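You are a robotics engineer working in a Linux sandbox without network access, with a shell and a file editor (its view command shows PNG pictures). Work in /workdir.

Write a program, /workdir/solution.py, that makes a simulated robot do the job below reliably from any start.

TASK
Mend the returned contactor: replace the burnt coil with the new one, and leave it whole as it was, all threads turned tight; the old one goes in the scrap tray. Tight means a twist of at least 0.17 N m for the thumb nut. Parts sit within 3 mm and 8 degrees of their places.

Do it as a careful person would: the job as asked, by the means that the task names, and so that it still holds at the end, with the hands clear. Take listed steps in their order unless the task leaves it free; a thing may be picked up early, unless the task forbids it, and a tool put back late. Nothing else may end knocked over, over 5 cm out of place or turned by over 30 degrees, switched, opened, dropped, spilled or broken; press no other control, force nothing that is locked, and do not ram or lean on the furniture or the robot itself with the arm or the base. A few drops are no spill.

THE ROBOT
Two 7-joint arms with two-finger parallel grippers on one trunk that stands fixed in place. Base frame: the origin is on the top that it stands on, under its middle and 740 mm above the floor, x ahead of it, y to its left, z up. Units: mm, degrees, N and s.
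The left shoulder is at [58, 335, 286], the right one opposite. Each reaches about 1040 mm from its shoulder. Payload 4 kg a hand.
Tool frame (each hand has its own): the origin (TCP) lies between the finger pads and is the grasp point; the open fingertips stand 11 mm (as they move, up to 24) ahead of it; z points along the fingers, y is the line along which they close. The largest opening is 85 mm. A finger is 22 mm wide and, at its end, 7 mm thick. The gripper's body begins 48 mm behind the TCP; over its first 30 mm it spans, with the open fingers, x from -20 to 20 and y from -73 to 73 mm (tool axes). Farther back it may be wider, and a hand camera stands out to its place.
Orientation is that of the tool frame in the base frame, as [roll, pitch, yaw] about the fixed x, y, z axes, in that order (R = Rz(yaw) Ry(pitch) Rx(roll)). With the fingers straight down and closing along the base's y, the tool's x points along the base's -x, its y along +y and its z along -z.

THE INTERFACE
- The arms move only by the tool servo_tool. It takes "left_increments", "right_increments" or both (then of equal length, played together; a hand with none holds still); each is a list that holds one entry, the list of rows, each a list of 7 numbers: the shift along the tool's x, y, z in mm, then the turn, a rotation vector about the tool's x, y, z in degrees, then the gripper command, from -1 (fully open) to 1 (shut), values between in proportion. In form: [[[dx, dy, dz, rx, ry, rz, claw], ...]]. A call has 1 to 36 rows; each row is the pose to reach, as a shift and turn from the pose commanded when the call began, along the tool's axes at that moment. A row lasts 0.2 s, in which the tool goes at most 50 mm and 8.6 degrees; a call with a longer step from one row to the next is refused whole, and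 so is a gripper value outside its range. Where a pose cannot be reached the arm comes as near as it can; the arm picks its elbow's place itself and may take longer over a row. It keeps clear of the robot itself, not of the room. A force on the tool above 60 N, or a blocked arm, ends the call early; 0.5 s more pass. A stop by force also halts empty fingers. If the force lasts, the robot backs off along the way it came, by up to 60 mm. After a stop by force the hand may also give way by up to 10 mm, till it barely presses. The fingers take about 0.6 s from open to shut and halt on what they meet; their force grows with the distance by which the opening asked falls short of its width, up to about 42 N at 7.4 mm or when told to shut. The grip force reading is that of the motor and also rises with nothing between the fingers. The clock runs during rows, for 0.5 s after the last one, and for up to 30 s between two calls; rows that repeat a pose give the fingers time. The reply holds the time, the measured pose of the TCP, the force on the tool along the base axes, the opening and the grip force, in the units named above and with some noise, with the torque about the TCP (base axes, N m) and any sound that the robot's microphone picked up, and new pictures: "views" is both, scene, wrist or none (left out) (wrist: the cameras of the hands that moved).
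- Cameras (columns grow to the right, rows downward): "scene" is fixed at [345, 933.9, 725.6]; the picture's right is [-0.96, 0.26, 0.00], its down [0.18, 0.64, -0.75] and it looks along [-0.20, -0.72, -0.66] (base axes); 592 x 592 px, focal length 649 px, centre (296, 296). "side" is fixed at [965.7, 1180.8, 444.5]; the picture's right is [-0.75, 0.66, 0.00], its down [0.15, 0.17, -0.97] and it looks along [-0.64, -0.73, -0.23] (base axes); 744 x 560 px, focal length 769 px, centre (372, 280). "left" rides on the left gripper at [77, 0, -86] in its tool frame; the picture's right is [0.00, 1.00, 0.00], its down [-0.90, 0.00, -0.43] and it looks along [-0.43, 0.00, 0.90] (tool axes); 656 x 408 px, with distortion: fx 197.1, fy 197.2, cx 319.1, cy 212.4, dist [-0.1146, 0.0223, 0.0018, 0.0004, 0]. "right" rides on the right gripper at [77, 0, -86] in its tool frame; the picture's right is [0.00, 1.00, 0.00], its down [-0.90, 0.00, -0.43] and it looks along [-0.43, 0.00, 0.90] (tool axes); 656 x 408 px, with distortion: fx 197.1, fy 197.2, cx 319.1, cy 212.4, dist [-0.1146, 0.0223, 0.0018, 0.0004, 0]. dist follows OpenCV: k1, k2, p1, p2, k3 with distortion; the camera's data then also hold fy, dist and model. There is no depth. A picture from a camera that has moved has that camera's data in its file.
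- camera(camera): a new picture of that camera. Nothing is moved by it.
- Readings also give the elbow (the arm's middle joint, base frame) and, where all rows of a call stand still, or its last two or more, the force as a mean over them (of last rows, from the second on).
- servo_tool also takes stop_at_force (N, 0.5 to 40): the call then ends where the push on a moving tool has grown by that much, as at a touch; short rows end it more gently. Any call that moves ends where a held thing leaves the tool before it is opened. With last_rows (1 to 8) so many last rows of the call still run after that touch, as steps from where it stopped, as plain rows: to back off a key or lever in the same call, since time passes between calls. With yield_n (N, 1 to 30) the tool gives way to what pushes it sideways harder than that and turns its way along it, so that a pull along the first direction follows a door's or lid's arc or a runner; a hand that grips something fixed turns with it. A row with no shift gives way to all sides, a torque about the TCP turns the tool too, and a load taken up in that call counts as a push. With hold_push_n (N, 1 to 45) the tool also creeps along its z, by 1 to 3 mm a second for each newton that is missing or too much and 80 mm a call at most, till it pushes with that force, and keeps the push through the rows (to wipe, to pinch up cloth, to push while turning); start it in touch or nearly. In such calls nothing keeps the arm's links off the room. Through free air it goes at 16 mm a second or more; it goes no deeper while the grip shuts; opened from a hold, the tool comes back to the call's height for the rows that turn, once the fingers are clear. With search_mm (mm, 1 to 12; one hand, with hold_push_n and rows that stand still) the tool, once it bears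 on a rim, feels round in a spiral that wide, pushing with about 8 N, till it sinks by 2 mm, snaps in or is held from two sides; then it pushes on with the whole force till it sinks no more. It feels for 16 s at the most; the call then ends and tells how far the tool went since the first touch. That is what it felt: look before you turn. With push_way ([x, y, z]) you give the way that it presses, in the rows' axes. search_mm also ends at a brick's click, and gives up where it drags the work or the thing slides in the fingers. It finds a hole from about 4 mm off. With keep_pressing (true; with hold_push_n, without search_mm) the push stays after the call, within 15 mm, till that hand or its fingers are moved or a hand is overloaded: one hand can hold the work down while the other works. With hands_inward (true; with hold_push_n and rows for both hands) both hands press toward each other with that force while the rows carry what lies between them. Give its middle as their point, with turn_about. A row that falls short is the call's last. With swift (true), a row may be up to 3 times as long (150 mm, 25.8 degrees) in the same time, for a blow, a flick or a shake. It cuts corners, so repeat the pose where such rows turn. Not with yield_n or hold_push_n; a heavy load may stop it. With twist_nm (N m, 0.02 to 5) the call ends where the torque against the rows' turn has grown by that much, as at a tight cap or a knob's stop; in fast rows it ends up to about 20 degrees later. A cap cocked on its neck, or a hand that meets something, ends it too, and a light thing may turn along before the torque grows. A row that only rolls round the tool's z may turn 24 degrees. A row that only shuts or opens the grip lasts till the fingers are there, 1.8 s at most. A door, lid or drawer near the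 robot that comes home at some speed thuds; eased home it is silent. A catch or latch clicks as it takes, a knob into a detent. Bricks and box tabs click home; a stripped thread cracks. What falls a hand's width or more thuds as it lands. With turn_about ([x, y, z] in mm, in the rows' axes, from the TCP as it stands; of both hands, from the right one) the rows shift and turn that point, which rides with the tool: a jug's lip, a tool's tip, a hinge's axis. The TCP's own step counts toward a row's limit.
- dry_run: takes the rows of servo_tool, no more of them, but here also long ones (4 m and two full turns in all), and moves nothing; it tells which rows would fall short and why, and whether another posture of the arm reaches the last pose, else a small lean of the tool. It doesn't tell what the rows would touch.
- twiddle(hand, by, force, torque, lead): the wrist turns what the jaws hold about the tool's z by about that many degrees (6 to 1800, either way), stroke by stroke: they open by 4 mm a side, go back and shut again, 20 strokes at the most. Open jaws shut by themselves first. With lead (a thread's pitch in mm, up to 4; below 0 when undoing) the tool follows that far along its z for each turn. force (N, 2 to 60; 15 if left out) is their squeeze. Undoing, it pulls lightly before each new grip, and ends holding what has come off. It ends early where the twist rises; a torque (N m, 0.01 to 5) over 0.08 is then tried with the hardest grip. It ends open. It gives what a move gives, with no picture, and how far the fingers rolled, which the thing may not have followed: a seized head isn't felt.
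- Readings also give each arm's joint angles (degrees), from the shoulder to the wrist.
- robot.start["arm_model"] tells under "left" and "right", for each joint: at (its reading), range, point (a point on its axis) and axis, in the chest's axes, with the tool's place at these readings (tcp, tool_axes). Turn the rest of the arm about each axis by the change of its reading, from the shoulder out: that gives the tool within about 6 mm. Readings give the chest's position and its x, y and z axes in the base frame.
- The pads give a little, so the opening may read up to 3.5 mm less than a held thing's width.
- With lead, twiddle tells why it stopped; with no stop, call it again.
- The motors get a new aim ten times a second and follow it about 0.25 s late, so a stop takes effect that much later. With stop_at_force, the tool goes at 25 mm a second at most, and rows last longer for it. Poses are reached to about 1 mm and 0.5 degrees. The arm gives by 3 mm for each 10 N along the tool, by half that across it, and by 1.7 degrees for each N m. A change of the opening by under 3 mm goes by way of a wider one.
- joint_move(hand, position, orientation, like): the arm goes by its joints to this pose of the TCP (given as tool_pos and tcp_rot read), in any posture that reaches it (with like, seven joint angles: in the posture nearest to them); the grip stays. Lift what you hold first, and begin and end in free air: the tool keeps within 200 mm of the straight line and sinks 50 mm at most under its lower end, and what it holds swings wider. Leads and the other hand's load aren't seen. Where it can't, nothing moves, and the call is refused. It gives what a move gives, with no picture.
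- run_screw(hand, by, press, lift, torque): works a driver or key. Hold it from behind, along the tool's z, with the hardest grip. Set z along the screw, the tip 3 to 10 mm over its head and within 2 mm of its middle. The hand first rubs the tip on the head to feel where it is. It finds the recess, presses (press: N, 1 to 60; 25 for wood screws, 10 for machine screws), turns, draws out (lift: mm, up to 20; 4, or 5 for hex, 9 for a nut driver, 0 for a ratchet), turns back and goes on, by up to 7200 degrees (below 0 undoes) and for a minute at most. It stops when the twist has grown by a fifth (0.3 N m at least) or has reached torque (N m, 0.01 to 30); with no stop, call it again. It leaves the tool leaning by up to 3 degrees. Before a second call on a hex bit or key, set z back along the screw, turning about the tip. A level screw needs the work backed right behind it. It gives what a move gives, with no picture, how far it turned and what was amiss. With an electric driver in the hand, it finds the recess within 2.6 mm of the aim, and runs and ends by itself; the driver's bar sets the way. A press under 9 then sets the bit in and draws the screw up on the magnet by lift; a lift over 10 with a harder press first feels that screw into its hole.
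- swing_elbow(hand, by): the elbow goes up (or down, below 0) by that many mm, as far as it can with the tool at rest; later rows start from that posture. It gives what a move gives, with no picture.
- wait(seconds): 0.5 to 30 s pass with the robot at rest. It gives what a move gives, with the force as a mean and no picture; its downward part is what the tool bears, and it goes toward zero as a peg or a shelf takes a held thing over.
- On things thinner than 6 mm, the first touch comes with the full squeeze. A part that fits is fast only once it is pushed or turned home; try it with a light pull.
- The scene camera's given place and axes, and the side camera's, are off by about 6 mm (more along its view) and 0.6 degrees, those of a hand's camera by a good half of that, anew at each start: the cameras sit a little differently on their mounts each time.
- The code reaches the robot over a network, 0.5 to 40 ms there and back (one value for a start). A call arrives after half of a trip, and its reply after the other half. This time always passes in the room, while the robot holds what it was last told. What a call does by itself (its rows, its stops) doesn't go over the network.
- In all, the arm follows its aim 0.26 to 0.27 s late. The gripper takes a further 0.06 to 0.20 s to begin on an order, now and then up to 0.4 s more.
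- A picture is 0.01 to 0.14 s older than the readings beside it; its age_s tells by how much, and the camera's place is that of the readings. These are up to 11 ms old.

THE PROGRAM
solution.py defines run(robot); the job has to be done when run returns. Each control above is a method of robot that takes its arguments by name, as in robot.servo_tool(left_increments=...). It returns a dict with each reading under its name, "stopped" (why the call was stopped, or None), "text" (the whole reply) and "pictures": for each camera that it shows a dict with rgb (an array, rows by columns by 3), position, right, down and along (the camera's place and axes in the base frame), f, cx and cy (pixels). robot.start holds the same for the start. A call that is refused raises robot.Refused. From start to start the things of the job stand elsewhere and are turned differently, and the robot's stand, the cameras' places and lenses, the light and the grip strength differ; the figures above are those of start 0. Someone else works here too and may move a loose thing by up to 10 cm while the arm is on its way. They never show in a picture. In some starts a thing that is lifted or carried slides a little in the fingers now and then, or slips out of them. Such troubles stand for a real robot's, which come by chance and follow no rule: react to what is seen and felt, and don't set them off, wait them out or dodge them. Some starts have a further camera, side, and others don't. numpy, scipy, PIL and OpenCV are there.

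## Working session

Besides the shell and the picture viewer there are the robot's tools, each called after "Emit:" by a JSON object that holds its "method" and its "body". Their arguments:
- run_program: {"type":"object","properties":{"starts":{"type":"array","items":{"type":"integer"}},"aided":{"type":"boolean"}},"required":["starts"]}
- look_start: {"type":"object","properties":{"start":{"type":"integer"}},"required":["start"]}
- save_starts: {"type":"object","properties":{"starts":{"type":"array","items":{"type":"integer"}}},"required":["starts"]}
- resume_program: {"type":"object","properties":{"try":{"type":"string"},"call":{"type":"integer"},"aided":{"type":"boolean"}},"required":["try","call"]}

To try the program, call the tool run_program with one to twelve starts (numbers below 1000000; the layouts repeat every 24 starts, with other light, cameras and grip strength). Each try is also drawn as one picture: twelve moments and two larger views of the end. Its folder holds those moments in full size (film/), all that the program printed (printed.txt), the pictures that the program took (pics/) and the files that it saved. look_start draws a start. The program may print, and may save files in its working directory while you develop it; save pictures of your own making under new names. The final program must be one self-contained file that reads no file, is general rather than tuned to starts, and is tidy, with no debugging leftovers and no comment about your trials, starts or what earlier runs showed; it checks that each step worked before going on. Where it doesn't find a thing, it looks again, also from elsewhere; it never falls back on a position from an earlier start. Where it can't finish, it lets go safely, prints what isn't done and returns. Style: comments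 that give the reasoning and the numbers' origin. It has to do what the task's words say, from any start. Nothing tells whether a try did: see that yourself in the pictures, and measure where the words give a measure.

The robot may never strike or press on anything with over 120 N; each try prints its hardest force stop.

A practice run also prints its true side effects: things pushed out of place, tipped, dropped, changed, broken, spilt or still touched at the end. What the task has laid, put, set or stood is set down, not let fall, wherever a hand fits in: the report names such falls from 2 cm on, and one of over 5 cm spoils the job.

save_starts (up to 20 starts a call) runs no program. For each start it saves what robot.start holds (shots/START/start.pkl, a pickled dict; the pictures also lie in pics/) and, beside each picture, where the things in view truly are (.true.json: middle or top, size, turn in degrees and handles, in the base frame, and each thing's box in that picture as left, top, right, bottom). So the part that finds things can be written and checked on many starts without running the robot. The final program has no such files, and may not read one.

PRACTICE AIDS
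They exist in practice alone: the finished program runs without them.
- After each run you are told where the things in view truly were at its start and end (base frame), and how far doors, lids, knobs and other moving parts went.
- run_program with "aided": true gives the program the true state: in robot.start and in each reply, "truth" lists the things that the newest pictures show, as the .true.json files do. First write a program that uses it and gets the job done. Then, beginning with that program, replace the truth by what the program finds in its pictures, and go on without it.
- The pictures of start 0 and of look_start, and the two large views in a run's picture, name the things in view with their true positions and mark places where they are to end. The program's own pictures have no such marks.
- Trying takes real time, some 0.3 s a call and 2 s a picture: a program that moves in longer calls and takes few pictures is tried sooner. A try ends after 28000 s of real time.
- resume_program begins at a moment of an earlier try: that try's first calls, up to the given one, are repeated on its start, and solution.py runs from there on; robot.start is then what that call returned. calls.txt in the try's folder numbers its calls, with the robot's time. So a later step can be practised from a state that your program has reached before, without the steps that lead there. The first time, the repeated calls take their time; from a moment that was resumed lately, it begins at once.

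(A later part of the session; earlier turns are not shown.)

Emit:
{"method": "run_program", "body": {"starts": [1200,1201,1202,1203,1204,1205,1206,1207,1208,1209,1210,1211], "aided": false}}

```text
start 1200: the program ran to its end; ended at 867 s after 388 calls; force stops 0; side effects: none; picture: runs/046_start1200/film.png
truly, at the start (base frame, mm): new coil middle [68.0, -102.0, 22.0], turned 25.0 degrees; contact head middle [110.0, 175.0, 79.0], turned 90.0 degrees; thumb nut middle [110.0, 141.0, 110.0], turned 90.0 degrees; thumb nut middle [110.0, 209.0, 110.0], turned 90.0 degrees; burnt coil middle [112.0, 175.0, 42.0], turned 90.0 degrees; scrap tray top [191.0, 510.0, 4.0], turned 127.0 degrees; scrap tray middle [191.0, 510.0, 15.0], turned 127.0 degrees; magnet housing middle [110.0, 175.0, 62.0], turned 90.0 degrees; repair jig middle [110.0, 175.0, 9.0], turned 90.0 degrees; spare coil kit board middle [145.0, -133.0, 4.0], turned 85.0 degrees
truly, at the end (base frame, mm): new coil middle [112.0, 174.0, 42.0], turned 89.0 degrees; contact head middle [110.0, 175.0, 79.0], turned 89.0 degrees; thumb nut middle [110.0, 141.0, 110.0], turned -10.0 degrees; thumb nut middle [111.0, 208.0, 110.0], turned -6.0 degrees; burnt coil middle [200.0, 491.0, 21.0], turned -88.0 degrees; scrap tray top [191.0, 510.0, 4.0], turned 127.0 degrees; magnet housing middle [110.0, 174.0, 62.0], turned 89.0 degrees; repair jig middle [110.0, 175.0, 9.0], turned 90.0 degrees; coil change leaflet middle [-119.0, 270.0, 133.0], turned 89.0 degrees; spare coil kit board middle [145.0, -133.0, 4.0], turned 85.0 degrees; yellow box middle [-50.0, 655.0, 8.0], turned 91.0 degrees; scrap tray middle [191.0, 510.0, 15.0], turned 127.0 degrees
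The contactor is mended.

start 1201: the program ran to its end; ended at 849 s after 392 calls; force stops 0; side effects: none; picture: runs/046_start1201/film.png
truly, at the start (base frame, mm): new coil middle [480.0, 492.0, 17.0], turned -78.0 degrees; contact head middle [364.0, 378.0, 79.0], turned -135.0 degrees; thumb nut middle [388.0, 402.0, 110.0], turned -135.0 degrees; thumb nut middle [340.0, 354.0, 110.0], turned -135.0 degrees; burnt coil middle [363.0, 379.0, 42.0], turned -135.0 degrees; scrap tray top [130.0, 132.0, 4.0], turned -138.0 degrees; magnet housing middle [364.0, 378.0, 62.0], turned -135.0 degrees; coil change leaflet middle [564.0, 235.0, 133.0], turned -141.0 degrees; repair jig middle [364.0, 378.0, 9.0], turned -135.0 degrees; scrap tray middle [130.0, 132.0, 15.0], turned -138.0 degrees; spare coil kit board middle [558.0, 639.0, 4.0], turned -131.0 degrees; yellow box middle [138.0, -74.0, 8.0], turned -134.0 degrees
truly, at the end (base frame, mm): new coil middle [363.0, 380.0, 42.0], turned -136.0 degrees; contact head middle [364.0, 379.0, 79.0], turned -136.0 degrees; thumb nut middle [389.0, 402.0, 110.0], turned 167.0 degrees; thumb nut middle [340.0, 355.0, 110.0], turned -159.0 degrees; burnt coil middle [129.0, 129.0, 21.0], turned 105.0 degrees; scrap tray top [130.0, 132.0, 4.0], turned -138.0 degrees; magnet housing middle [364.0, 378.0, 62.0], turned -136.0 degrees; repair jig middle [364.0, 378.0, 9.0], turned -135.0 degrees; coil change leaflet middle [564.0, 235.0, 133.0], turned -141.0 degrees; spare coil kit board middle [558.0, 639.0, 4.0], turned -131.0 degrees; scrap tray middle [130.0, 132.0, 15.0], turned -138.0 degrees
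Trying again: the armature slipped out of the fingers.
The contactor is mended.

start 1202: the program ran to its end; ended at 1040 s after 475 calls; force stops 0; side effects: none; picture: runs/046_start1202/film.png
truly, at the start (base frame, mm): new coil middle [153.0, -420.0, 21.0], turned 103.0 degrees; contact head middle [60.0, -175.0, 79.0], turned 90.0 degrees; thumb nut middle [60.0, -209.0, 110.0], turned 90.0 degrees; thumb nut middle [60.0, -141.0, 110.0], turned 90.0 degrees; burnt coil middle [61.0, -175.0, 42.0], turned 90.0 degrees; scrap tray top [51.0, 156.0, 4.0], turned 65.0 degrees
truly, at the end (base frame, mm): new coil middle [61.0, -175.0, 42.0], turned 90.0 degrees; contact head middle [60.0, -175.0, 79.0], turned 90.0 degrees; thumb nut middle [59.0, -209.0, 110.0], turned -174.0 degrees; thumb nut middle [60.0, -141.0, 110.0], turned -57.0 degrees; burnt coil middle [50.0, 153.0, 21.0], turned 120.0 degrees; scrap tray top [51.0, 156.0, 4.0], turned 65.0 degrees; magnet housing middle [60.0, -175.0, 62.0], turned 89.0 degrees; repair jig middle [60.0, -175.0, 9.0], turned 90.0 degrees; coil change leaflet middle [-226.0, -208.0, 133.0], turned 105.0 degrees; spare coil kit board middle [137.0, -503.0, 4.0], turned 108.0 degrees; scrap tray middle [51.0, 156.0, 15.0], turned 65.0 degrees
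Trying again: the left arm fell short of a pose.
Trying again: the left arm fell short of a pose.
The contactor is mended.

start 1203: the program ran to its end; ended at 948 s after 441 calls; force stops 0; side effects: none; picture: runs/046_start1203/film.png
truly, at the start (base frame, mm): new coil middle [526.0, 711.0, 21.0], turned -151.0 degrees; contact head middle [364.0, 378.0, 79.0], turned -135.0 degrees; thumb nut middle [388.0, 402.0, 110.0], turned -135.0 degrees; thumb nut middle [340.0, 354.0, 110.0], turned -135.0 degrees; burnt coil middle [363.0, 379.0, 42.0], turned -135.0 degrees; scrap tray top [125.0, 140.0, 4.0], turned -124.0 degrees; coil change leaflet middle [569.0, 181.0, 133.0], turned -124.0 degrees; magnet housing middle [364.0, 378.0, 62.0], turned -135.0 degrees; spare coil kit board middle [558.0, 629.0, 4.0], turned -171.0 degrees; repair jig middle [364.0, 378.0, 9.0], turned -135.0 degrees; scrap tray middle [125.0, 140.0, 15.0], turned -124.0 degrees; yellow box middle [138.0, -74.0, 8.0], turned -134.0 degrees
truly, at the end (base frame, mm): new coil middle [362.0, 379.0, 42.0], turned -135.0 degrees; contact head middle [364.0, 378.0, 79.0], turned -135.0 degrees; thumb nut middle [388.0, 402.0, 110.0], turned 79.0 degrees; thumb nut middle [340.0, 354.0, 110.0], turned 79.0 degrees; burnt coil middle [124.0, 140.0, 21.0], turned 107.0 degrees; scrap tray top [125.0, 140.0, 4.0], turned -124.0 degrees; magnet housing middle [364.0, 378.0, 62.0], turned -135.0 degrees; repair jig middle [364.0, 378.0, 9.0], turned -135.0 degrees; coil change leaflet middle [569.0, 181.0, 133.0], turned -124.0 degrees; spare coil kit board middle [558.0, 629.0, 4.0], turned -171.0 degrees; scrap tray middle [125.0, 140.0, 15.0], turned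 -124.0 degrees
Trying again: the head is not where it was.
The contactor is mended.

start 1204: the program ran to its end; ended at 1065 s after 473 calls; force stops 0; side effects: none; picture: runs/046_start1204/film.png
truly, at the start (base frame, mm): new coil middle [197.0, 409.0, 17.0], turned 98.0 degrees; contact head middle [140.0, 175.0, 79.0], turned -90.0 degrees; thumb nut middle [140.0, 209.0, 110.0], turned -90.0 degrees; thumb nut middle [140.0, 141.0, 110.0], turned -90.0 degrees; burnt coil middle [138.0, 175.0, 42.0], turned -90.0 degrees; scrap tray top [102.0, -177.0, 4.0], turned -88.0 degrees; coil change leaflet middle [444.0, 205.0, 133.0], turned -78.0 degrees; magnet housing middle [140.0, 175.0, 62.0], turned -90.0 degrees; repair jig middle [140.0, 175.0, 9.0], turned -90.0 degrees; yellow box middle [300.0, -305.0, 8.0], turned -89.0 degrees; scrap tray middle [102.0, -177.0, 15.0], turned -88.0 degrees
truly, at the end (base frame, mm): new coil middle [138.0, 174.0, 42.0], turned -90.0 degrees; sprung armature middle [140.0, 174.0, 70.0], turned -90.0 degrees; contact head middle [140.0, 174.0, 79.0], turned -91.0 degrees; thumb nut middle [140.0, 209.0, 110.0], turned 140.0 degrees; thumb nut middle [139.0, 141.0, 110.0], turned -146.0 degrees; burnt coil middle [105.0, -174.0, 21.0], turned -122.0 degrees; scrap tray top [102.0, -177.0, 4.0], turned -88.0 degrees; magnet housing middle [140.0, 175.0, 62.0], turned -91.0 degrees; repair jig middle [140.0, 175.0, 9.0], turned -90.0 degrees; coil change leaflet middle [444.0, 205.0, 133.0], turned -78.0 degrees; spare coil kit board middle [52.0, 482.0, 4.0], turned -80.0 degrees; scrap tray middle [102.0, -177.0, 15.0], turned -88.0 degrees
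Trying again: the thumb nut slipped out of the fingers.
Trying again: the new coil slipped out of the fingers.
Trying again: the right arm was stopped on its way.
The contactor is mended.

start 1205: the program ran to its end; ended at 1006 s after 450 calls; force stops 0; side effects: none; picture: runs/046_start1205/film.png
truly, at the start (base frame, mm): new coil middle [209.0, -444.0, 17.0], turned 90.0 degrees; contact head middle [60.0, -175.0, 79.0], turned 90.0 degrees; thumb nut middle [60.0, -209.0, 110.0], turned 90.0 degrees; thumb nut middle [60.0, -141.0, 110.0], turned 90.0 degrees; burnt coil middle [61.0, -175.0, 42.0], turned 90.0 degrees; scrap tray top [134.0, 86.0, 4.0], turned 97.0 degrees
truly, at the end (base frame, mm): new coil middle [62.0, -174.0, 42.0], turned 89.0 degrees; contact head middle [60.0, -175.0, 79.0], turned 89.0 degrees; thumb nut middle [60.0, -209.0, 110.0], turned -179.0 degrees; thumb nut middle [60.0, -141.0, 110.0], turned 61.0 degrees; burnt coil middle [135.0, 85.0, 21.0], turned -30.0 degrees; scrap tray top [134.0, 86.0, 4.0], turned 97.0 degrees; magnet housing middle [60.0, -175.0, 62.0], turned 89.0 degrees; repair jig middle [60.0, -175.0, 9.0], turned 90.0 degrees; coil change leaflet middle [-193.0, -302.0, 133.0], turned 102.0 degrees; scrap tray middle [134.0, 86.0, 15.0], turned 97.0 degrees; spare coil kit board middle [81.0, -517.0, 4.0], turned 125.0 degrees
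Trying again: the new coil is not where it was.
Trying again: the left arm fell short of a pose.
The contactor is mended.

start 1206: the program ran to its end; ended at 993 s after 451 calls; force stops 0; side effects: none; picture: runs/046_start1206/film.png
truly, at the start (base frame, mm): new coil middle [525.0, 639.0, 25.0], turned 106.0 degrees; contact head middle [364.0, 378.0, 79.0], turned -135.0 degrees; thumb nut middle [388.0, 402.0, 110.0], turned -135.0 degrees; thumb nut middle [340.0, 354.0, 110.0], turned -135.0 degrees; burnt coil middle [363.0, 379.0, 42.0], turned -135.0 degrees; scrap tray top [104.0, 146.0, 4.0], turned -148.0 degrees; magnet housing middle [364.0, 378.0, 62.0], turned -135.0 degrees; repair jig middle [364.0, 378.0, 9.0], turned -135.0 degrees; coil change leaflet middle [612.0, 288.0, 133.0], turned -136.0 degrees; yellow box middle [138.0, -74.0, 8.0], turned -134.0 degrees; spare coil kit board middle [549.0, 608.0, 4.0], turned -168.0 degrees; scrap tray middle [104.0, 146.0, 15.0], turned -148.0 degrees
truly, at the end (base frame, mm): new coil middle [363.0, 381.0, 42.0], turned -135.0 degrees; contact head middle [364.0, 379.0, 79.0], turned -135.0 degrees; thumb nut middle [388.0, 403.0, 110.0], turned 80.0 degrees; thumb nut middle [340.0, 355.0, 110.0], turned 90.0 degrees; burnt coil middle [104.0, 143.0, 21.0], turned 107.0 degrees; scrap tray top [104.0, 146.0, 4.0], turned -148.0 degrees; magnet housing middle [364.0, 379.0, 62.0], turned -135.0 degrees; repair jig middle [364.0, 378.0, 9.0], turned -135.0 degrees; coil change leaflet middle [613.0, 289.0, 133.0], turned -137.0 degrees; spare coil kit board middle [549.0, 608.0, 4.0], turned -168.0 degrees; scrap tray middle [104.0, 146.0, 15.0], turned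 -148.0 degrees
Trying again: the head slipped out of the fingers.
Trying again: the right arm was stopped on its way.
Trying again: the head slipped out of the fingers.
The contactor is mended.

start 1207: the program ran to its end; ended at 903 s after 413 calls; force stops 0; side effects: none; picture: runs/046_start1207/film.png
truly, at the start (base frame, mm): new coil middle [700.0, 673.0, 17.0], turned 164.0 degrees; contact head middle [364.0, 378.0, 79.0], turned -135.0 degrees; thumb nut middle [388.0, 402.0, 110.0], turned -135.0 degrees; thumb nut middle [340.0, 354.0, 110.0], turned -135.0 degrees; burnt coil middle [363.0, 379.0, 42.0], turned -135.0 degrees; scrap tray top [123.0, 130.0, 4.0], turned -157.0 degrees; magnet housing middle [364.0, 378.0, 62.0], turned -135.0 degrees; spare coil kit board middle [536.0, 595.0, 4.0], turned -114.0 degrees; repair jig middle [364.0, 378.0, 9.0], turned -135.0 degrees; coil change leaflet middle [591.0, 209.0, 133.0], turned -120.0 degrees; yellow box middle [138.0, -74.0, 8.0], turned -134.0 degrees; scrap tray middle [123.0, 130.0, 15.0], turned -157.0 degrees
truly, at the end (base frame, mm): new coil middle [362.0, 380.0, 42.0], turned -136.0 degrees; contact head middle [363.0, 378.0, 79.0], turned -136.0 degrees; thumb nut middle [388.0, 402.0, 110.0], turned 134.0 degrees; thumb nut middle [339.0, 355.0, 110.0], turned -160.0 degrees; burnt coil middle [124.0, 126.0, 21.0], turned 105.0 degrees; scrap tray top [123.0, 130.0, 4.0], turned -157.0 degrees; magnet housing middle [363.0, 378.0, 62.0], turned -136.0 degrees; repair jig middle [364.0, 378.0, 9.0], turned -135.0 degrees; coil change leaflet middle [591.0, 209.0, 133.0], turned -120.0 degrees; spare coil kit board middle [536.0, 595.0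, 4.0], turned -114.0 degrees; scrap tray middle [123.0, 130.0, 15.0], turned -157.0 degrees
Trying again: the head slipped out of the fingers.
Trying again: the thumb nut is not where it was.
The contactor is mended.

start 1208: the program ran to its end; ended at 941 s after 412 calls; force stops 0; side effects: none; picture: runs/046_start1208/film.png
truly, at the start (base frame, mm): new coil middle [182.0, 346.0, 17.0], turned -173.0 degrees; contact head middle [140.0, 175.0, 79.0], turned -90.0 degrees; thumb nut middle [140.0, 209.0, 110.0], turned -90.0 degrees; thumb nut middle [140.0, 141.0, 110.0], turned -90.0 degrees; burnt coil middle [138.0, 175.0, 42.0], turned -90.0 degrees; scrap tray top [94.0, -188.0, 4.0], turned -97.0 degrees; coil change leaflet middle [369.0, 202.0, 133.0], turned -100.0 degrees; magnet housing middle [140.0, 175.0, 62.0], turned -90.0 degrees; repair jig middle [140.0, 175.0, 9.0], turned -90.0 degrees
truly, at the end (base frame, mm): new coil middle [138.0, 175.0, 42.0], turned -91.0 degrees; contact head middle [140.0, 175.0, 79.0], turned -91.0 degrees; thumb nut middle [140.0, 209.0, 110.0], turned 93.0 degrees; thumb nut middle [140.0, 141.0, 110.0], turned 140.0 degrees; burnt coil middle [99.0, -183.0, 21.0], turned -119.0 degrees; scrap tray top [94.0, -188.0, 4.0], turned -97.0 degrees; magnet housing middle [140.0, 175.0, 62.0], turned -91.0 degrees; repair jig middle [140.0, 175.0, 9.0], turned -90.0 degrees; coil change leaflet middle [369.0, 202.0, 133.0], turned -100.0 degrees; spare coil kit board middle [88.0, 453.0, 4.0], turned -90.0 degrees
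The contactor is mended.

start 1209: the program ran to its end; ended at 880 s after 397 calls; force stops 0; side effects: none; picture: runs/046_start1209/film.png
truly, at the start (base frame, mm): new coil middle [390.0, 566.0, 17.0], turned 53.0 degrees; contact head middle [364.0, 378.0, 79.0], turned -135.0 degrees; thumb nut middle [388.0, 402.0, 110.0], turned -135.0 degrees; thumb nut middle [340.0, 354.0, 110.0], turned -135.0 degrees; burnt coil middle [363.0, 379.0, 42.0], turned -135.0 degrees; scrap tray top [126.0, 114.0, 4.0], turned -130.0 degrees; magnet housing middle [364.0, 378.0, 62.0], turned -135.0 degrees; repair jig middle [364.0, 378.0, 9.0], turned -135.0 degrees; coil change leaflet middle [522.0, 225.0, 133.0], turned -122.0 degrees; spare coil kit board middle [541.0, 593.0, 4.0], turned -133.0 degrees; scrap tray middle [126.0, 114.0, 15.0], turned -130.0 degrees; yellow box middle [138.0, -74.0, 8.0], turned -134.0 degrees
truly, at the end (base frame, mm): new coil middle [364.0, 380.0, 42.0], turned -136.0 degrees; contact head middle [365.0, 379.0, 79.0], turned -136.0 degrees; thumb nut middle [389.0, 402.0, 110.0], turned 165.0 degrees; thumb nut middle [340.0, 355.0, 110.0], turned -170.0 degrees; burnt coil middle [124.0, 115.0, 21.0], turned 105.0 degrees; scrap tray top [126.0, 114.0, 4.0], turned -130.0 degrees; magnet housing middle [364.0, 379.0, 62.0], turned -136.0 degrees; repair jig middle [364.0, 378.0, 9.0], turned -135.0 degrees; coil change leaflet middle [522.0, 225.0, 133.0], turned -122.0 degrees; spare coil kit board middle [541.0, 593.0, 4.0], turned -133.0 degrees
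Trying again: the armature is not where it was.
The contactor is mended.

start 1210: the program ran to its end; ended at 984 s after 454 calls; force stops 0; side effects: none; picture: runs/046_start1210/film.png
truly, at the start (base frame, mm): new coil middle [197.0, 318.0, 17.0], turned 80.0 degrees; contact head middle [140.0, 175.0, 79.0], turned -90.0 degrees; thumb nut middle [140.0, 209.0, 110.0], turned -90.0 degrees; thumb nut middle [140.0, 141.0, 110.0], turned -90.0 degrees; burnt coil middle [138.0, 175.0, 42.0], turned -90.0 degrees; scrap tray top [58.0, -149.0, 4.0], turned -92.0 degrees; coil change leaflet middle [442.0, 132.0, 133.0], turned -85.0 degrees; magnet housing middle [140.0, 175.0, 62.0], turned -90.0 degrees; repair jig middle [140.0, 175.0, 9.0], turned -90.0 degrees; yellow box middle [300.0, -305.0, 8.0], turned -89.0 degrees
truly, at the end (base frame, mm): new coil middle [139.0, 175.0, 42.0], turned -91.0 degrees; contact head middle [140.0, 175.0, 79.0], turned -91.0 degrees; thumb nut middle [140.0, 209.0, 110.0], turned 145.0 degrees; thumb nut middle [140.0, 141.0, 110.0], turned 124.0 degrees; burnt coil middle [60.0, -131.0, 21.0], turned -120.0 degrees; scrap tray top [58.0, -149.0, 4.0], turned -92.0 degrees; magnet housing middle [140.0, 175.0, 62.0], turned -91.0 degrees; repair jig middle [140.0, 175.0, 9.0], turned -90.0 degrees; coil change leaflet middle [444.0, 131.0, 133.0], turned -85.0 degrees; spare coil kit board middle [108.0, 465.0, 4.0], turned -74.0 degrees; scrap tray middle [58.0, -149.0, 15.0], turned -92.0 degrees
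Trying again: the armature is not where it was.
Trying again: the armature does not sit right.
The contactor is mended.

start 1211: the program ran to its end; ended at 805 s after 369 calls; force stops 0; side effects: none; picture: runs/046_start1211/film.png
truly, at the start (base frame, mm): new coil middle [453.0, 435.0, 17.0], turned -6.0 degrees; contact head middle [294.0, 378.0, 79.0], turned -135.0 degrees; thumb nut middle [318.0, 402.0, 110.0], turned -135.0 degrees; thumb nut middle [269.0, 354.0, 110.0], turned -135.0 degrees; burnt coil middle [292.0, 379.0, 42.0], turned -135.0 degrees; scrap tray top [94.0, 170.0, 4.0], turned -141.0 degrees; magnet housing middle [294.0, 378.0, 62.0], turned -135.0 degrees; coil change leaflet middle [522.0, 176.0, 133.0], turned -122.0 degrees; spare coil kit board middle [434.0, 621.0, 4.0], turned -147.0 degrees; repair jig middle [294.0, 378.0, 9.0], turned -135.0 degrees
truly, at the end (base frame, mm): new coil middle [291.0, 379.0, 42.0], turned -135.0 degrees; contact head middle [293.0, 378.0, 79.0], turned -136.0 degrees; thumb nut middle [318.0, 402.0, 110.0], turned 170.0 degrees; thumb nut middle [269.0, 354.0, 110.0], turned 124.0 degrees; burnt coil middle [91.0, 146.0, 21.0], turned 106.0 degrees; scrap tray top [94.0, 170.0, 4.0], turned -141.0 degrees; magnet housing middle [293.0, 378.0, 62.0], turned -136.0 degrees; repair jig middle [293.0, 378.0, 9.0], turned -135.0 degrees; coil change leaflet middle [522.0, 176.0, 133.0], turned -122.0 degrees; spare coil kit board middle [434.0, 621.0, 4.0], turned -147.0 degrees; scrap tray middle [94.0, 170.0, 15.0], turned -141.0 degrees
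The contactor is mended.
```

```bash
cd /workdir; ls runs/046_start1204; for s in 1204 1206; do echo == $s; grep -n -i "stop" runs/046_start$s/calls.txt | grep -v "stop_at_force" | head -20; done; head -5 runs/046_start1204/calls.txt; cat t43.py | head -40; cat t45.py
```

```text
calls.txt
film
film.png
pics
printed.txt
solution.py
== 1204
== 1206
1 3.8 s servo_tool
2 3.9 s camera
3 8.2 s servo_tool
4 8.2 s camera
5 12.6 s servo_tool
from off import *
import json
d='runs/044_start965/pics/'
def pic(n):
    f=glob.glob(d+f'{n:03d}_*.png')[0]; j=json.load(open(f[:-3]+'json')); j['rgb']=np.array(Image.open(f).convert('RGB')); return j
def tool_of(j):
    Rc=np.column_stack([j['right'],j['down'],j['along']]); Rm=np.column_stack([[0,1,0],unit([-0.9,0,-0.43]),unit([-0.43,0,0.9])])
    R=Rc@Rm.T; u,_,vt=np.linalg.svd(R); R=u@vt
    return frame(np.array(j['position'])-R@np.array([77,0,-86.]),R)
if __name__=='__main__':
    for n in (453,456,458,461,470,472,475,479,488,490,492,497,506,508,511,517,527,529,532,540):
        T=tool_of(pic(n)); print(n,T[:3,3],'z',np.round(T[:3,2]*100),'heading',round(bearing(T[:3,0])))
from off import *
for run in sys.argv[1:]:
    last=None
    for i in range(kcount(run)):
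        s=kload(run,i)
        for t in s['truth'] or []:
            if 'leaflet' in t['name'] and 'centre' in t:
                c=np.r_[t['centre'][:2],t['yaw']]
                if last is None or norm(c-last[0])>1.5: print(run,i,s['reply'].get('t'),s['tag'],c,'prev seen',last and last[1:],'est',s.get('poses') and s['poses'][4][1] is not None and (apply(s['poses'][4][1],LEAFLET.centre),round(bearing(s['poses'][4][1][:3,0]))))
                last=(c,i,s['reply'].get('t'))
```

View /workdir/runs/046_start1204/film.png

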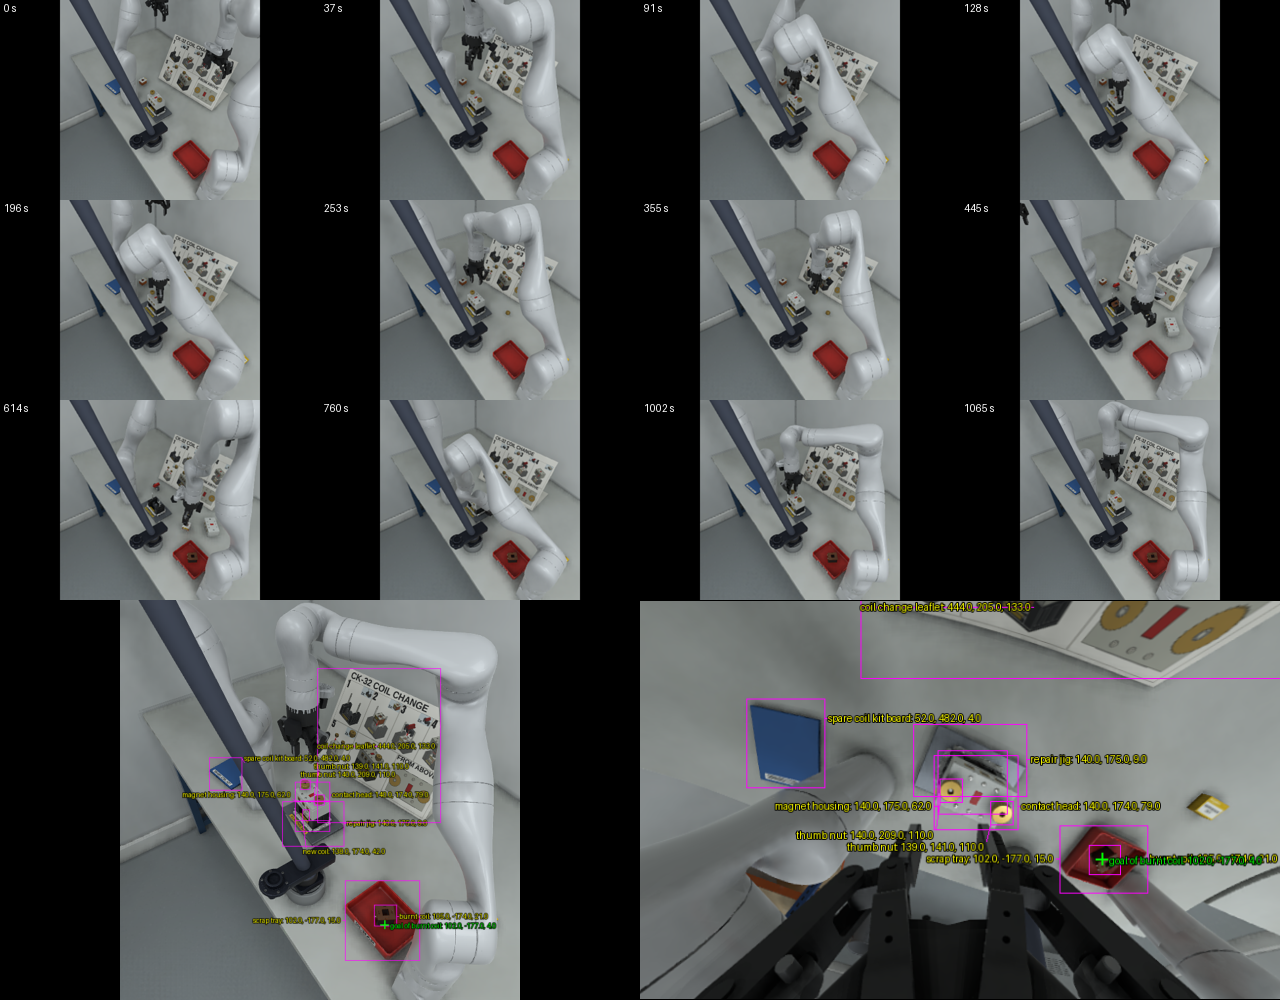

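```bash
cd /workdir; cat src/d_arm.py
```

```text
# ---------------------------------------------------------------------------
# The arms: reach, clearance and motion.
# ---------------------------------------------------------------------------

UPPER_ARM, FOREARM, HAND = 421.0, 314.0, 309.5    # link lengths, from the arm model
MAX_TILT = 55                                     # beyond this the hand's body meets the bench
APPROACH = 60                                     # the straight run into and out of a grasp
HIGH = 380                                        # well above everything on the bench
SQUEEZE = 12                                      # asked below a part's width: the full grip force


class Mishap(Exception):
    """A step went wrong in a way that a fresh look and another try may put right."""


class NoWay(Mishap):
    """The arm cannot get to a pose."""


class Stuck(Exception):
    """The job cannot be finished."""


def down(heading):
    """Fingers straight down, with the camera (the tool's x) toward that bearing."""
    return rot(heading * Z) @ np.diag([1.0, -1.0, -1.0])


def backed(tool, distance):
    return tool @ frame(-distance * Z)


def carried(tools, points):
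    """Where points of the tool frame are at each of the tool poses."""
    return np.asarray(points) @ tools[:, :3, :3].transpose(0, 2, 1) + tools[:, None, :3, 3]


def apart(tools, tool, upward=1.0):
    """How far poses are from one another: a degree of turn moves the hand camera by about a millimetre."""
    shift = (tools[..., :3, 3] - tool[..., :3, 3]) * (1, 1, upward)
    return norm(shift) + angle_between(tools[..., :3, 0], tool[..., :3, 0])


def rod(start, end, radius):
    """A link of the robot as a thing."""
    start, length = np.asarray(start, float), norm(np.subtract(end, start))
    shape = Shape(disc('grey', 0, 0, 2 * radius, (0, length)))
    return Thing('robot', shape, frame(start, swing(Z, unit(end - start))))


# The stand between the arms: foot, clamp and leaning pole, measured in the room's pictures.
STAND = [rod((0, 0, 0), (0, 0, 70), 50), rod((-95, 0, 100), (80, 0, 100), 36), rod((0, 0, 70), (-175, 0, 900), 28)]


@functools.lru_cache
def hand_spheres(opening):
    """Rows of x, y, z and radius that enclose the hand, in the tool frame."""
    inner, tip = opening / 2, fingertip(opening)
    half = [(x, inner + 3.5, tip - z, 3.7) for x in (-7.3, 0, 7.3) for z in (3.7, 11, 20, 30)]
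    half += [(x, inner + 10, tip - z, 5.5) for x in (-5, 5) for z in (11, 22, 34)]
    half += [(0, inner + 12, tip - 50, 17), (0, 30 + 0.6 * inner, -55, 19), (0, 45, -78, 21), (0, 16, -68, 21),
             (22, 22, -100, 22), (-22, 22, -100, 22), (65, 25, -152, 25)]
    body = [(83, 0, -100, 25), (60, 0, -115, 18), (-45, 0, -96, 25)] + [(0, 0, -z, 47) for z in range(124, 320, 31)]
    return np.vstack([half, np.array(half) * (1, -1, 1, 1), body])


@functools.lru_cache(16)
def load_spheres(shape):
    """Spheres that fill a held part's bounding box, in its own frame."""
    radius = 6.0
    ticks = [np.linspace(-h, h, int(h / 5) + 2) for h in shape.size / 2 - radius]
    points = shape.centre + np.array(list(itertools.product(*ticks)))
    points = points[shape.distance(points) < 2]
    return np.c_[points, np.full(len(points), radius)]


def gaps(points, radii, things):
    """For each row of spheres, the least distance to any of the things."""
    least = np.full(len(points), 200.0)
    for thing in things:
        local, shape = apply(inv(thing.pose), points), thing.shape
        gap = norm(np.maximum(np.abs(local - shape.centre) - shape.size / 2, 0)) - radii
        close = gap < 25
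        gap[close] = shape.distance(local[close]) - np.broadcast_to(radii, gap.shape)[close]
        least = np.minimum(least, gap.min(-1, initial=np.inf))
    return least


def detour(a, b, free, tries, ceiling):
    """Waypoints between two polar poses, found by growing a random tree from each till they meet."""
    chance, trees = np.random.default_rng(1), ([[a]], [[b]])
    scale = np.array([8, 1, 1, 3, 3, 1])    # about how many mm each coordinate moves the hand
    for k in range(tries):
        tree, other, margin = trees[k % 2], trees[1 - k % 2], max(7, 14 - 18 * k / tries)
        # The tight places are at the ends, so later tries keep nearer to the root.
        root, share = tree[0][0], chance.random(6) ** max(1, 6 * k / tries - 1)
        target = root + share * (other[0][0] - root) + chance.normal(size=6) * (15, 130, 0, 10, 10, 60)
        target[2] = chance.uniform(min(ceiling, max(80, min(a[2], b[2]))), ceiling)
        branch = min(tree, key=lambda path: norm((path[-1] - target) * scale))
        node = branch[-1] + (target - branch[-1]) * chance.random(6) * (chance.random(6) < 0.6)
        if not free(branch[-1], node, margin):
            continue
        tree.append([*branch, node])
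        rest = min(other, key=lambda path: norm((path[-1] - node) * scale))
        if free(node, rest[-1], margin):
            way = [*branch, node, *rest[::-1]][::1 - 2 * (k % 2)]
            for i in range(len(way) - 2, 0, -1):
                if free(way[i - 1], way[i + 1], margin):
                    del way[i]
            return way
    return []


class Arm:
    def __init__(self, cell, name):
        self.cell, self.name, self.camera = cell, name, Camera()
        base, shoulder = self.joint_points()[:2]
        self.shoulder = np.r_[base[:2], shoulder[2]]
        self.column = rod(self.shoulder * (1, 1, 0), self.shoulder + 50 * Z, 48)
        self.tower = rod(self.shoulder * (1, 1, 0), self.shoulder + 430 * Z, 48)    # with the upper arm over it
        self.aim, self.opening = self.pose, 85.0
        # Tool poses that the arm could not get to: as things stand now, and at any time in the present task.
        self.barred, self.missed = [], []
        # Places to wait at, above everything on the bench, and the arm's links there.
        rests = [self.from_polar([turn, distance, HIGH, 0, 0, 0])
                 for turn in range(-165, 166, 15) for distance in (270, 380, 490)]
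        self.rests = [(rest, self.links(rest)) for rest in rests]
        self.lens = apply(inv(self.pose), cell.robot.start['pictures'][name]['position'])
        self.held = self.hold = None    # the part in the fingers, and its pose in the tool frame

    def reading(self, key):
        return np.array(self.cell.reply[f'{self.name}_{key}'], float)[()]

    @property
    def pose(self):
        return frame(self.reading('tool_pos'),
                     Rotation.from_euler('xyz', self.reading('tcp_rot'), degrees=True).as_matrix())

    def joint_points(self):
        start = self.cell.robot.start
        model, T = start['arm_model'][self.name], frame(start['chest position'], np.transpose(start['chest axes']))
        points = []
        for point, axis, at, now in zip(model['point'], model['axis'], model['at'], self.reading('joint angles')):
            points.append(apply(T, point))
            T = T @ turned(np.eye(4), unit(axis) * (now - at), np.array(point))
        return points

    def links(self, tool=None):
        """Shoulder, upper arm, forearm, wrist and camera: as they stand now, or would at a tool pose.

        The sizes of the first two are those that the servo keeps the other hand away from."""
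        if tool is None:
            (base, shoulder, _, elbow, _, wrist, _), tool = self.joint_points(), self.pose
            axis = unit((shoulder - base) * (1, 1, 0))
        else:
            (elbow,), (wrist,), _, _ = self.posture(tool[None])
            axis = np.sign(self.shoulder[1]) * unit(np.cross(Z, wrist - self.shoulder))
        over = 45 * unit(wrist - elbow)
        palm, camera, behind = apply(tool, [(0, 0, -80), (108, 0, -115), (-70, 0, -115)])
        return [rod(self.shoulder - 54 * axis, self.shoulder + 54 * axis, 47),
                rod(self.shoulder + 40 * axis, elbow + 35 * axis, 47),
                rod(elbow - over, wrist + over, 55), rod(wrist, palm, 50), rod(camera, behind, 45)]

    def fingers(self):
        return Thing('robot', finger_shape(self.reading('grip_width')), self.pose)

    # -- what the arm can do ------------------------------------------------

    def posture(self, tools):
        """Elbow, wrist, last joint's angle and room to the joint limits, with the elbow kept up."""
        x, z = tools[:, :3, 0], tools[:, :3, 2]
        wrist = tools[:, :3, 3] - HAND * z
        line = wrist - self.shoulder
        span, side = norm(line), unit(np.cross(Z, line))
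        lift = np.arccos(np.clip((UPPER_ARM ** 2 + span ** 2 - FOREARM ** 2) / (2 * UPPER_ARM * span), -1, 1))[:, None]
        elbow = self.shoulder + UPPER_ARM * (np.cos(lift) * unit(line) + np.sin(lift) * np.cross(unit(line), side))
        forearm = unit(wrist - elbow)
        hinge, bend = unit(np.cross(forearm, z)), angle_between(forearm, z)
        roll = np.degrees(np.arctan2(np.sum(x * hinge, -1), np.sum(x * np.cross(z, hinge), -1)))
        tilt = angle_between(z, -Z)
        # If it reached across behind the stand's pole, the arm would be shut in there.
        own, pole = np.sign(self.shoulder[1]), STAND[-1].centre - self.shoulder
        unhooked = np.maximum(own * (bearing(line) - bearing(pole)), (own * wrist[:, 1] + 40) / 3)
        # The elbow's range allows a span of 243 to 735 mm, the wrist bends by 117 degrees at most,
        # and a nearly straight wrist would have to spin to follow a tilt.
        room = np.min([(span - 246) / 3, (728 - span) / 3, 112 - bend, bend - np.minimum(tilt + 2, 15),
                       125 - angle_between(hinge, side), 168 - np.abs(roll), 170 - np.abs(bearing(line)),
                       (MAX_TILT - tilt) * 5, (norm(line[:, :2]) - 170) / 3, unhooked], axis=0)
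        return elbow, wrist, roll, room

    def spheres(self, tools, opening, load=None):
        local = hand_spheres(opening) if load is None else np.vstack([hand_spheres(opening), load])
        return carried(tools, local[:, :3]), local[:, 3]

    def link_spheres(self, tools):
        elbow, wrist, _, _ = self.posture(tools)
        t = np.linspace(0.15, 1, 7)[:, None]
        links = (elbow, wrist), (self.shoulder[None], elbow)
        return np.hstack([a[:, None] + t * (b - a)[:, None] for a, b in links]), 50.0

    def lowest(self, tools, opening):
        """How high the hand is over the bench."""
        local = hand_spheres(opening)
        return (tools[:, 2, :3] @ local[:, :3].T - local[:, 3]).min(1) + tools[:, 2, 3]

    def run_out(self, tools, opening, things):
        """The clearance at the start, part way along and at the end of the straight run out of each grasp."""
        way = np.vstack([backed(tools, distance) for distance in (0, APPROACH / 3, APPROACH)])
        return self.clearance(way, opening, things, bench=False).reshape(3, -1)

    def clearance(self, tools, opening, things, load=None, bench=True):
        """The least gap between the arm at each tool pose and the bench, the stand or the things."""
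        fixed = [*STAND, *things, self.other.tower, *self.cell.bounds()]
        points, radii = self.spheres(tools, opening, load)
        gap = np.minimum(gaps(points, radii, [*fixed, self.column]), gaps(*self.link_spheres(tools), fixed))
        # The servo keeps the gripper's body a centimetre farther from the other arm than it must.
        palm = carried(tools, [(0, side * (42 + opening / 10), -70) for side in (1, -1)])
        gap = np.min([gap, gaps(palm, 31, [self.other.tower]), self.from_barred(tools)], axis=0)
        return np.minimum(gap, (points[..., 2] - radii).min(1)) if bench else gap

    def crowding(self, tools):
        """How far camera or wrist reach into the space that the other arm may need for its shoulder."""
        points = carried(tools, [(83, 0, -100), (0, 0, -40), (0, 0, -250)])
        distance = norm((points - self.other.shoulder)[..., :2])
        return np.maximum(0, np.array([135, 150, 145]) - distance) @ (0.6, 0.5, 0.5)

    def from_barred(self, tools):
        """Below zero near a pose that the arm could not get to. The hand comes from above, so height counts little."""
        gap = np.full(len(tools), 200.0)
        for barred in self.barred:
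            gap = np.minimum(gap, apart(tools, barred, upward=0.1) - 12)
        return gap

    def doubts(self, tools):
        """How many missed poses had the wrist, and so the whole arm, about where these have it."""
        wrists, missed = (carried(np.reshape(poses, (-1, 4, 4)), [-HAND * Z]) for poses in (tools, self.missed))
        return (norm(wrists - missed[:, 0]) < 120).sum(1)

    @property
    def other(self):
        return next(arm for arm in self.cell.arms if arm is not self)

    def polar(self, tool):
        """Bearing and distance from the shoulder, height, tilt and roll. Moving evenly in these
        keeps the hand off its own column and the last joint inside its range."""
        line = tool[:3, 3] - self.shoulder * (1, 1, 0)
        R = rot(-bearing(line) * Z) @ tool[:3, :3]
        lean = swing(-Z, R[:, 2])
        roll = bearing(lean.T @ R[:, 0])
        roll += 360 * np.round((self.posture(tool[None])[2][0] - roll) / 360)
        return np.array([bearing(line), norm(line[:2]), line[2], *rotvec(lean)[:2], roll])

    def from_polar(self, polar):
        turn, distance, height, lean_x, lean_y, roll = polar
        return frame(self.shoulder * (1, 1, 0), rot(turn * Z)) @ frame((distance, 0, height),
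                                                                     rot((lean_x, lean_y, 0)) @ down(roll))

    def leg(self, a, b, stride, turn, eased=False):
        """Tool poses from polar a to b, at most stride mm and turn degrees apart."""
        d = b - a
        length = norm([np.radians(d[0]) * max(a[1], b[1]), d[1], d[2]])
        angle = abs(d[0] + d[5]) + norm(d[3:5]) + abs(d[0]) * np.radians(max(norm(a[3:5]), norm(b[3:5])))
        speeds = np.ones(int(max(length / stride, angle / turn)) + 1)
        if eased:
            speeds = np.r_[0.3, 0.7, speeds[1:], 0.7, 0.3]
        return [self.from_polar(a + d * s) for s in np.cumsum(speeds) / speeds.sum()]

    def en_route(self):
        """The arguments for clearance() while the arm travels."""
        things = [*self.cell.things_but(self.held), *self.other.links(), self.other.fingers()]
        load = None
        if self.held:
            load = load_spheres(self.held.shape).copy()
            load[:, :3] = apply(self.hold, load[:, :3])
        return max(self.opening, self.reading('grip_width')), things, load

    def route(self, goal, patience):
        """Polar legs to the goal: straight, else as low over things as will do, else round them."""
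        opening, things, load = self.en_route()
        ends = np.array([self.aim, goal])
        slack, end_gaps = min(0, self.posture(ends)[3].min()) - 3, self.clearance(ends, opening, things, load)
        barred = min(0, self.from_barred(ends)[0] - 1)
        if self.from_barred(ends)[1] < barred or end_gaps[1] < min(-3, end_gaps[0]):
            return None

        def free(a, b, margin=14, brink=-np.inf):
            tools = np.array([self.from_polar(a), *self.leg(a, b, 12, 6)])
            _, _, roll, room = self.posture(tools)
            if room.min() < slack or np.abs(np.diff(roll)).max() > 45 or self.from_barred(tools).min() < barred:
                return False
            if self.held and self.cell.from_edge(tools[:, :3, 3]).min() < brink:
                return False
            # Near either end the way may be as tight as that end is.
            needed = np.minimum(margin, (end_gaps - 2 + apart(tools[:, None], ends) / 30).min(1))
            return (self.clearance(tools, opening, things, load) >= needed).all()

        def raised(polar, height):
            return np.r_[polar[:2], max(polar[2], height), polar[3:]]

        def legs(way):
            return [(p, q) for p, q in zip(way, way[1:]) if np.abs(p - q).max() > 1e-3]

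        a, b = self.polar(self.aim), self.polar(goal)
        heights = [h for h in (0, 110, 150, 190, 240, 310, HIGH) if h == 0 or h > min(a[2], b[2])]
        ways = [[a, b]] * bool(abs(a[2] - b[2]) < 30 or norm(ends[0, :2, 3] - ends[1, :2, 3]) < 30)
        ways += [[a, raised(a, h or b[2]), raised(b, h or a[2]), b] for h in heights]
        # In case it slips, a part is carried well inside the bench's edge and low, if it can be.
        attempts = [(free, HIGH)]
        if self.held:
            inland = functools.partial(free, brink=min(90, *self.cell.from_edge(ends[:, :3, 3]) - 15))
            attempts[:0] = [(inland, max(a[2], b[2]) + 40), (inland, HIGH)]
        for test, ceiling in attempts:
            low = (way for way in ways if way[1][2] <= max(ceiling, a[2], b[2]))
            plain = (way for way in low if all(test(*leg) for leg in legs(way)))
            way = next(plain, None) or detour(a, b, test, patience, ceiling)
            if way:
                return legs(way)
        return None

    def lowered(self, legs):
        """Tool poses along the legs, but no higher than the things below ask for. A high fall scatters far."""
        tools = np.array([self.aim] + [tool for a, b in legs for tool in self.leg(a, b, 10, 4)])
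        floor = min(tools[0, 2, 3], tools[-1, 2, 3])
        heights, sinking = tools[:, 2, 3].copy(), np.r_[False, np.ones(len(tools) - 2, bool), False]
        while sinking.any():
            trial = tools[sinking]
            trial[:, 2, 3] = heights[sinking] - 10
            sinking[sinking] = ((trial[:, 2, 3] >= floor) & (self.posture(trial)[3] > 3)
                                & (self.clearance(trial, *self.en_route()) > 22))
            heights[sinking] -= 10
        # Ramps instead of steps, as the servo cuts corners.
        along = np.r_[0, np.cumsum(apart(tools[1:], tools[:-1], upward=0))]
        ramps = (heights - 1.5 * np.maximum(0, np.abs(along[:, None] - along) - 10)).max(1)
        tools[:, 2, 3] = np.minimum(tools[:, 2, 3], ramps)
        path = [tools[0]]
        for tool, following in zip(tools[1:], tools[2:]):
            step = inv(path[-1]) @ following
            if norm(step[:3, 3]) > 24 or norm(rotvec(step[:3, :3])) > 8.2:
                path.append(tool)
        return [*path[1:], tools[-1]]

    # -- moving -------------------------------------------------------------

    def send(self, rows, **options):
        """One servo call, its rows ending in the opening in mm. Returns why it stopped early, or None."""
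        rows = np.array(rows, float)
        tools = [self.aim @ frame(row[:3], rot(row[3:6])) for row in rows]
        increments = np.c_[rows[:, :6], np.clip(1 - 2 * rows[:, 6] / 85, -1, 1)]
        reply = self.cell.call('servo_tool', **{f'{self.name}_increments': [increments.tolist()]}, **options)
        self.aim, self.opening = tools[-1], rows[-1, 6]
        short = re.search(r'\d+', ' '.join(str(value) for key, value in reply.items() if 'out of reach' in key))
        if reply['stopped'] or short or 'hold_push_n' in options:
            self.aim = self.pose
        if self.held:
            part, pose = self.held, self.pose @ self.hold
            # Empty fingers close to the opening asked, which is well under the part's width.
            if self.reading('grip_width') < self.opening + SQUEEZE / 3:
                # The call ends where the part left the hand, so that is where to look for it.
                part.pose, part.sure, self.held = shifted(part.pose, (pose - part.pose)[:3, 3] * (1, 1, 0)), False, None
                raise Mishap(f'the {part.name} slipped out of the fingers')
            part.pose = pose
        if short:
            self.barred.append(tools[min(int(short[0]), len(tools)) - 1])
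            self.raise_elbow()
            raise NoWay(f'the {self.name} arm fell short of a pose')
        return reply['stopped']

    def follow(self, tools, **options):
        while tools:
            steps = [inv(self.aim) @ tool for tool in tools[:36]]
            rows = [[*step[:3, 3], *rotvec(step[:3, :3]), self.opening] for step in steps]
            # Rotation vectors wrap at half a turn, so a call ends before that.
            rows = list(itertools.takewhile(lambda row: norm(row[3:6]) < 150, rows))
            stopped = self.send(rows, **options)
            if stopped:
                return stopped
            tools = tools[len(rows):]
        return None

    def room_to_roll(self, angle):
        """How much of this turn about the tool's z the servo would carry out, less a margin."""
        turns = np.linspace(0, angle + np.copysign(8, angle), 37)
        rows = [[0, 0, 0, 0, 0, turn, 1 - 2 * self.opening / 85] for turn in turns[1:]]
        reply = self.cell.robot.dry_run(**{f'{self.name}_increments': [rows]})
        short = re.search(r'fall short: row (\d+)', reply['text'])
        return turns[int(short[1]) - 1 if short else -1] - np.copysign(8, angle)

    def elbow_drift(self):
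        return norm(self.reading('elbow') - self.posture(self.pose[None])[0][0])

    def raise_elbow(self, allowed=20):
        """The servo lets the elbow wander and the upper arm twist as the hand turns; planning counts on neither."""
        if not self.held:
            self.untwist(max(20, allowed / 2))
        if self.elbow_drift() > allowed:
            self.cell.call('swing_elbow', hand=self.name, by=300)
            self.aim = self.pose

    def untwist(self, allowed=20):
        """High up, where the hand may swing about, the arm can go by its joints to the posture of posture()."""
        if self.aim[2, 3] < HIGH - 40 or abs(self.reading('joint angles')[2]) < allowed:
            return
        (elbow,), (wrist,), (roll,), _ = self.posture(self.aim[None])
        upper, fore, side = elbow - self.shoulder, wrist - elbow, -np.sign(self.shoulder[1])
        outward = unit((wrist - self.shoulder) * (1, 1, 0))
        like = [side * bearing(outward), 90 - angle_between(upper, outward), 0, angle_between(upper, fore), 0,
                angle_between(fore, -Z), side * roll]
        with contextlib.suppress(self.cell.robot.Refused):
            self.cell.call('joint_move', hand=self.name, position=self.reading('tool_pos').tolist(),
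                           orientation=self.reading('tcp_rot').tolist(), like=np.round(like, 1).tolist())
        self.aim = self.pose

    def unwind(self):
        """Takes the hand up, if it can get there, and sets the arm's posture right."""
        turn, distance, *_, roll = self.polar(self.aim)
        for goal in (self.from_polar([turn, np.clip(distance, 300, 490), HIGH, 0, 0, np.clip(roll, -90, 90)]),
                     shifted(self.aim, (HIGH - self.aim[2, 3]) * Z)):
            with contextlib.suppress(NoWay):
                if self.aim[2, 3] < HIGH - 40:
                    self.go(goal, patience=250)
        self.untwist()
        self.raise_elbow()

    def go(self, goal, patience):
        legs = self.route(goal, patience)
        if legs is None:
            self.barred.append(goal)
            self.missed.append(goal)
            raise NoWay(f'the {self.name} arm has no free way')
        if self.held:
            tools = self.lowered(legs)
        else:
            tools = [tool for a, b in legs for tool in self.leg(a, b, 42, 7.8, eased=True)]
        self.other.barred.clear()
        try:
            if self.follow(tools + [goal]):
                raise Mishap(f'the {self.name} arm was stopped on its way')
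        except NoWay:
            if apart(self.barred[-1], goal, upward=0.1) < 50:
                self.barred.append(goal)
                self.missed.append(goal)
            raise

    def travel(self, goal, right_of_way=True):
        if apart(self.aim, goal) < 3:
            return
        self.raise_elbow(allowed=90)
        if self.elbow_drift() > 130 and not self.held:
            self.unwind()
        if right_of_way:
            self.cell.make_way(self, goal)
        self.go(goal, patience=900 if right_of_way else 250)
        if right_of_way:
            self.cell.make_way(self, goal)

    def try_travel(self, goal, right_of_way=True):
        """For poses that can be done without. Says whether the arm got there."""
        try:
            self.travel(goal, right_of_way)
        except NoWay:
            return False
        return True

    def slide(self, goal, stride, force=None, **options):
        """Moves straight, stride mm a row. With a force (N), stops at a touch and says so."""
        start, step = self.aim, inv(self.aim) @ goal
        count = int(max(norm(step[:3, 3]) / stride, norm(rotvec(step[:3, :3])) / 5)) + 1
        tools = [start @ part_of(step, s) for s in np.arange(1, count + 1) / count]
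        if self.follow(tools, **options, **({'stop_at_force': force} if force else {})):
            return True
        # Each pose is missed by up to 1 mm at random, but a miss that persists is an error of the aim.
        self.aim = self.aim @ part_of(inv(self.aim) @ self.pose, 0.3)
        return False

    def roll(self, angle):
        self.send([[0, 0, 0, 0, 0, turn, self.opening] for turn in np.linspace(0, angle, int(abs(angle) / 20) + 2)[1:]])

    def set_fingers(self, opening):
        self.send([[0, 0, 0, 0, 0, 0, min(opening, 85)]] * 2)
        return float(self.reading('grip_width'))

    def preshape(self, opening):
        """Sets the empty fingers for the next task, where they cannot close on something or knock it."""
        if abs(self.opening - opening) < 1:
            return
        cell, now = self.cell, float(self.reading('grip_width'))
        things = cell.things_but(*(part for part in cell.parts if not part.sure)) + cell.fixtures()
        swept = np.vstack([hand_spheres(width) for width in np.linspace(now, opening, 6).round()])
        swept = swept[swept[:, 2] > -60]    # the rest of the hand does not move
        tools = np.array([way for d in range(0, 100, 15) for way in (shifted(self.aim, d * Z), backed(self.aim, d))])
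        gap = gaps(carried(tools, swept[:, :3]), swept[:, 3], things)
        if not any(self.try_travel(tool) for tool in tools[gap > 6][:4]):
            raise NoWay(f'the {self.name} fingers have no room to move')
        if self.set_fingers(opening) > opening + 4:
            self.set_fingers(now)
            self.slide(backed(self.aim, 30), 10)
            raise Mishap(f'the {self.name} fingers met something')

    def look(self):
        picture = self.cell.robot.camera(camera=self.name)['pictures'][self.name]
        near = [self.fingers(), self.other.fingers(), *self.other.links(), *self.cell.fixtures()]
        if self.held:
            near.append(Thing('held', self.held.shape, self.pose @ self.hold))
        # The camera's given place and the tool's reading differ by a millimetre. The tool's counts,
        # since what is seen is to be reached with it.
        return View({**picture, 'position': apply(self.pose, self.lens)}, self.camera, near)
```

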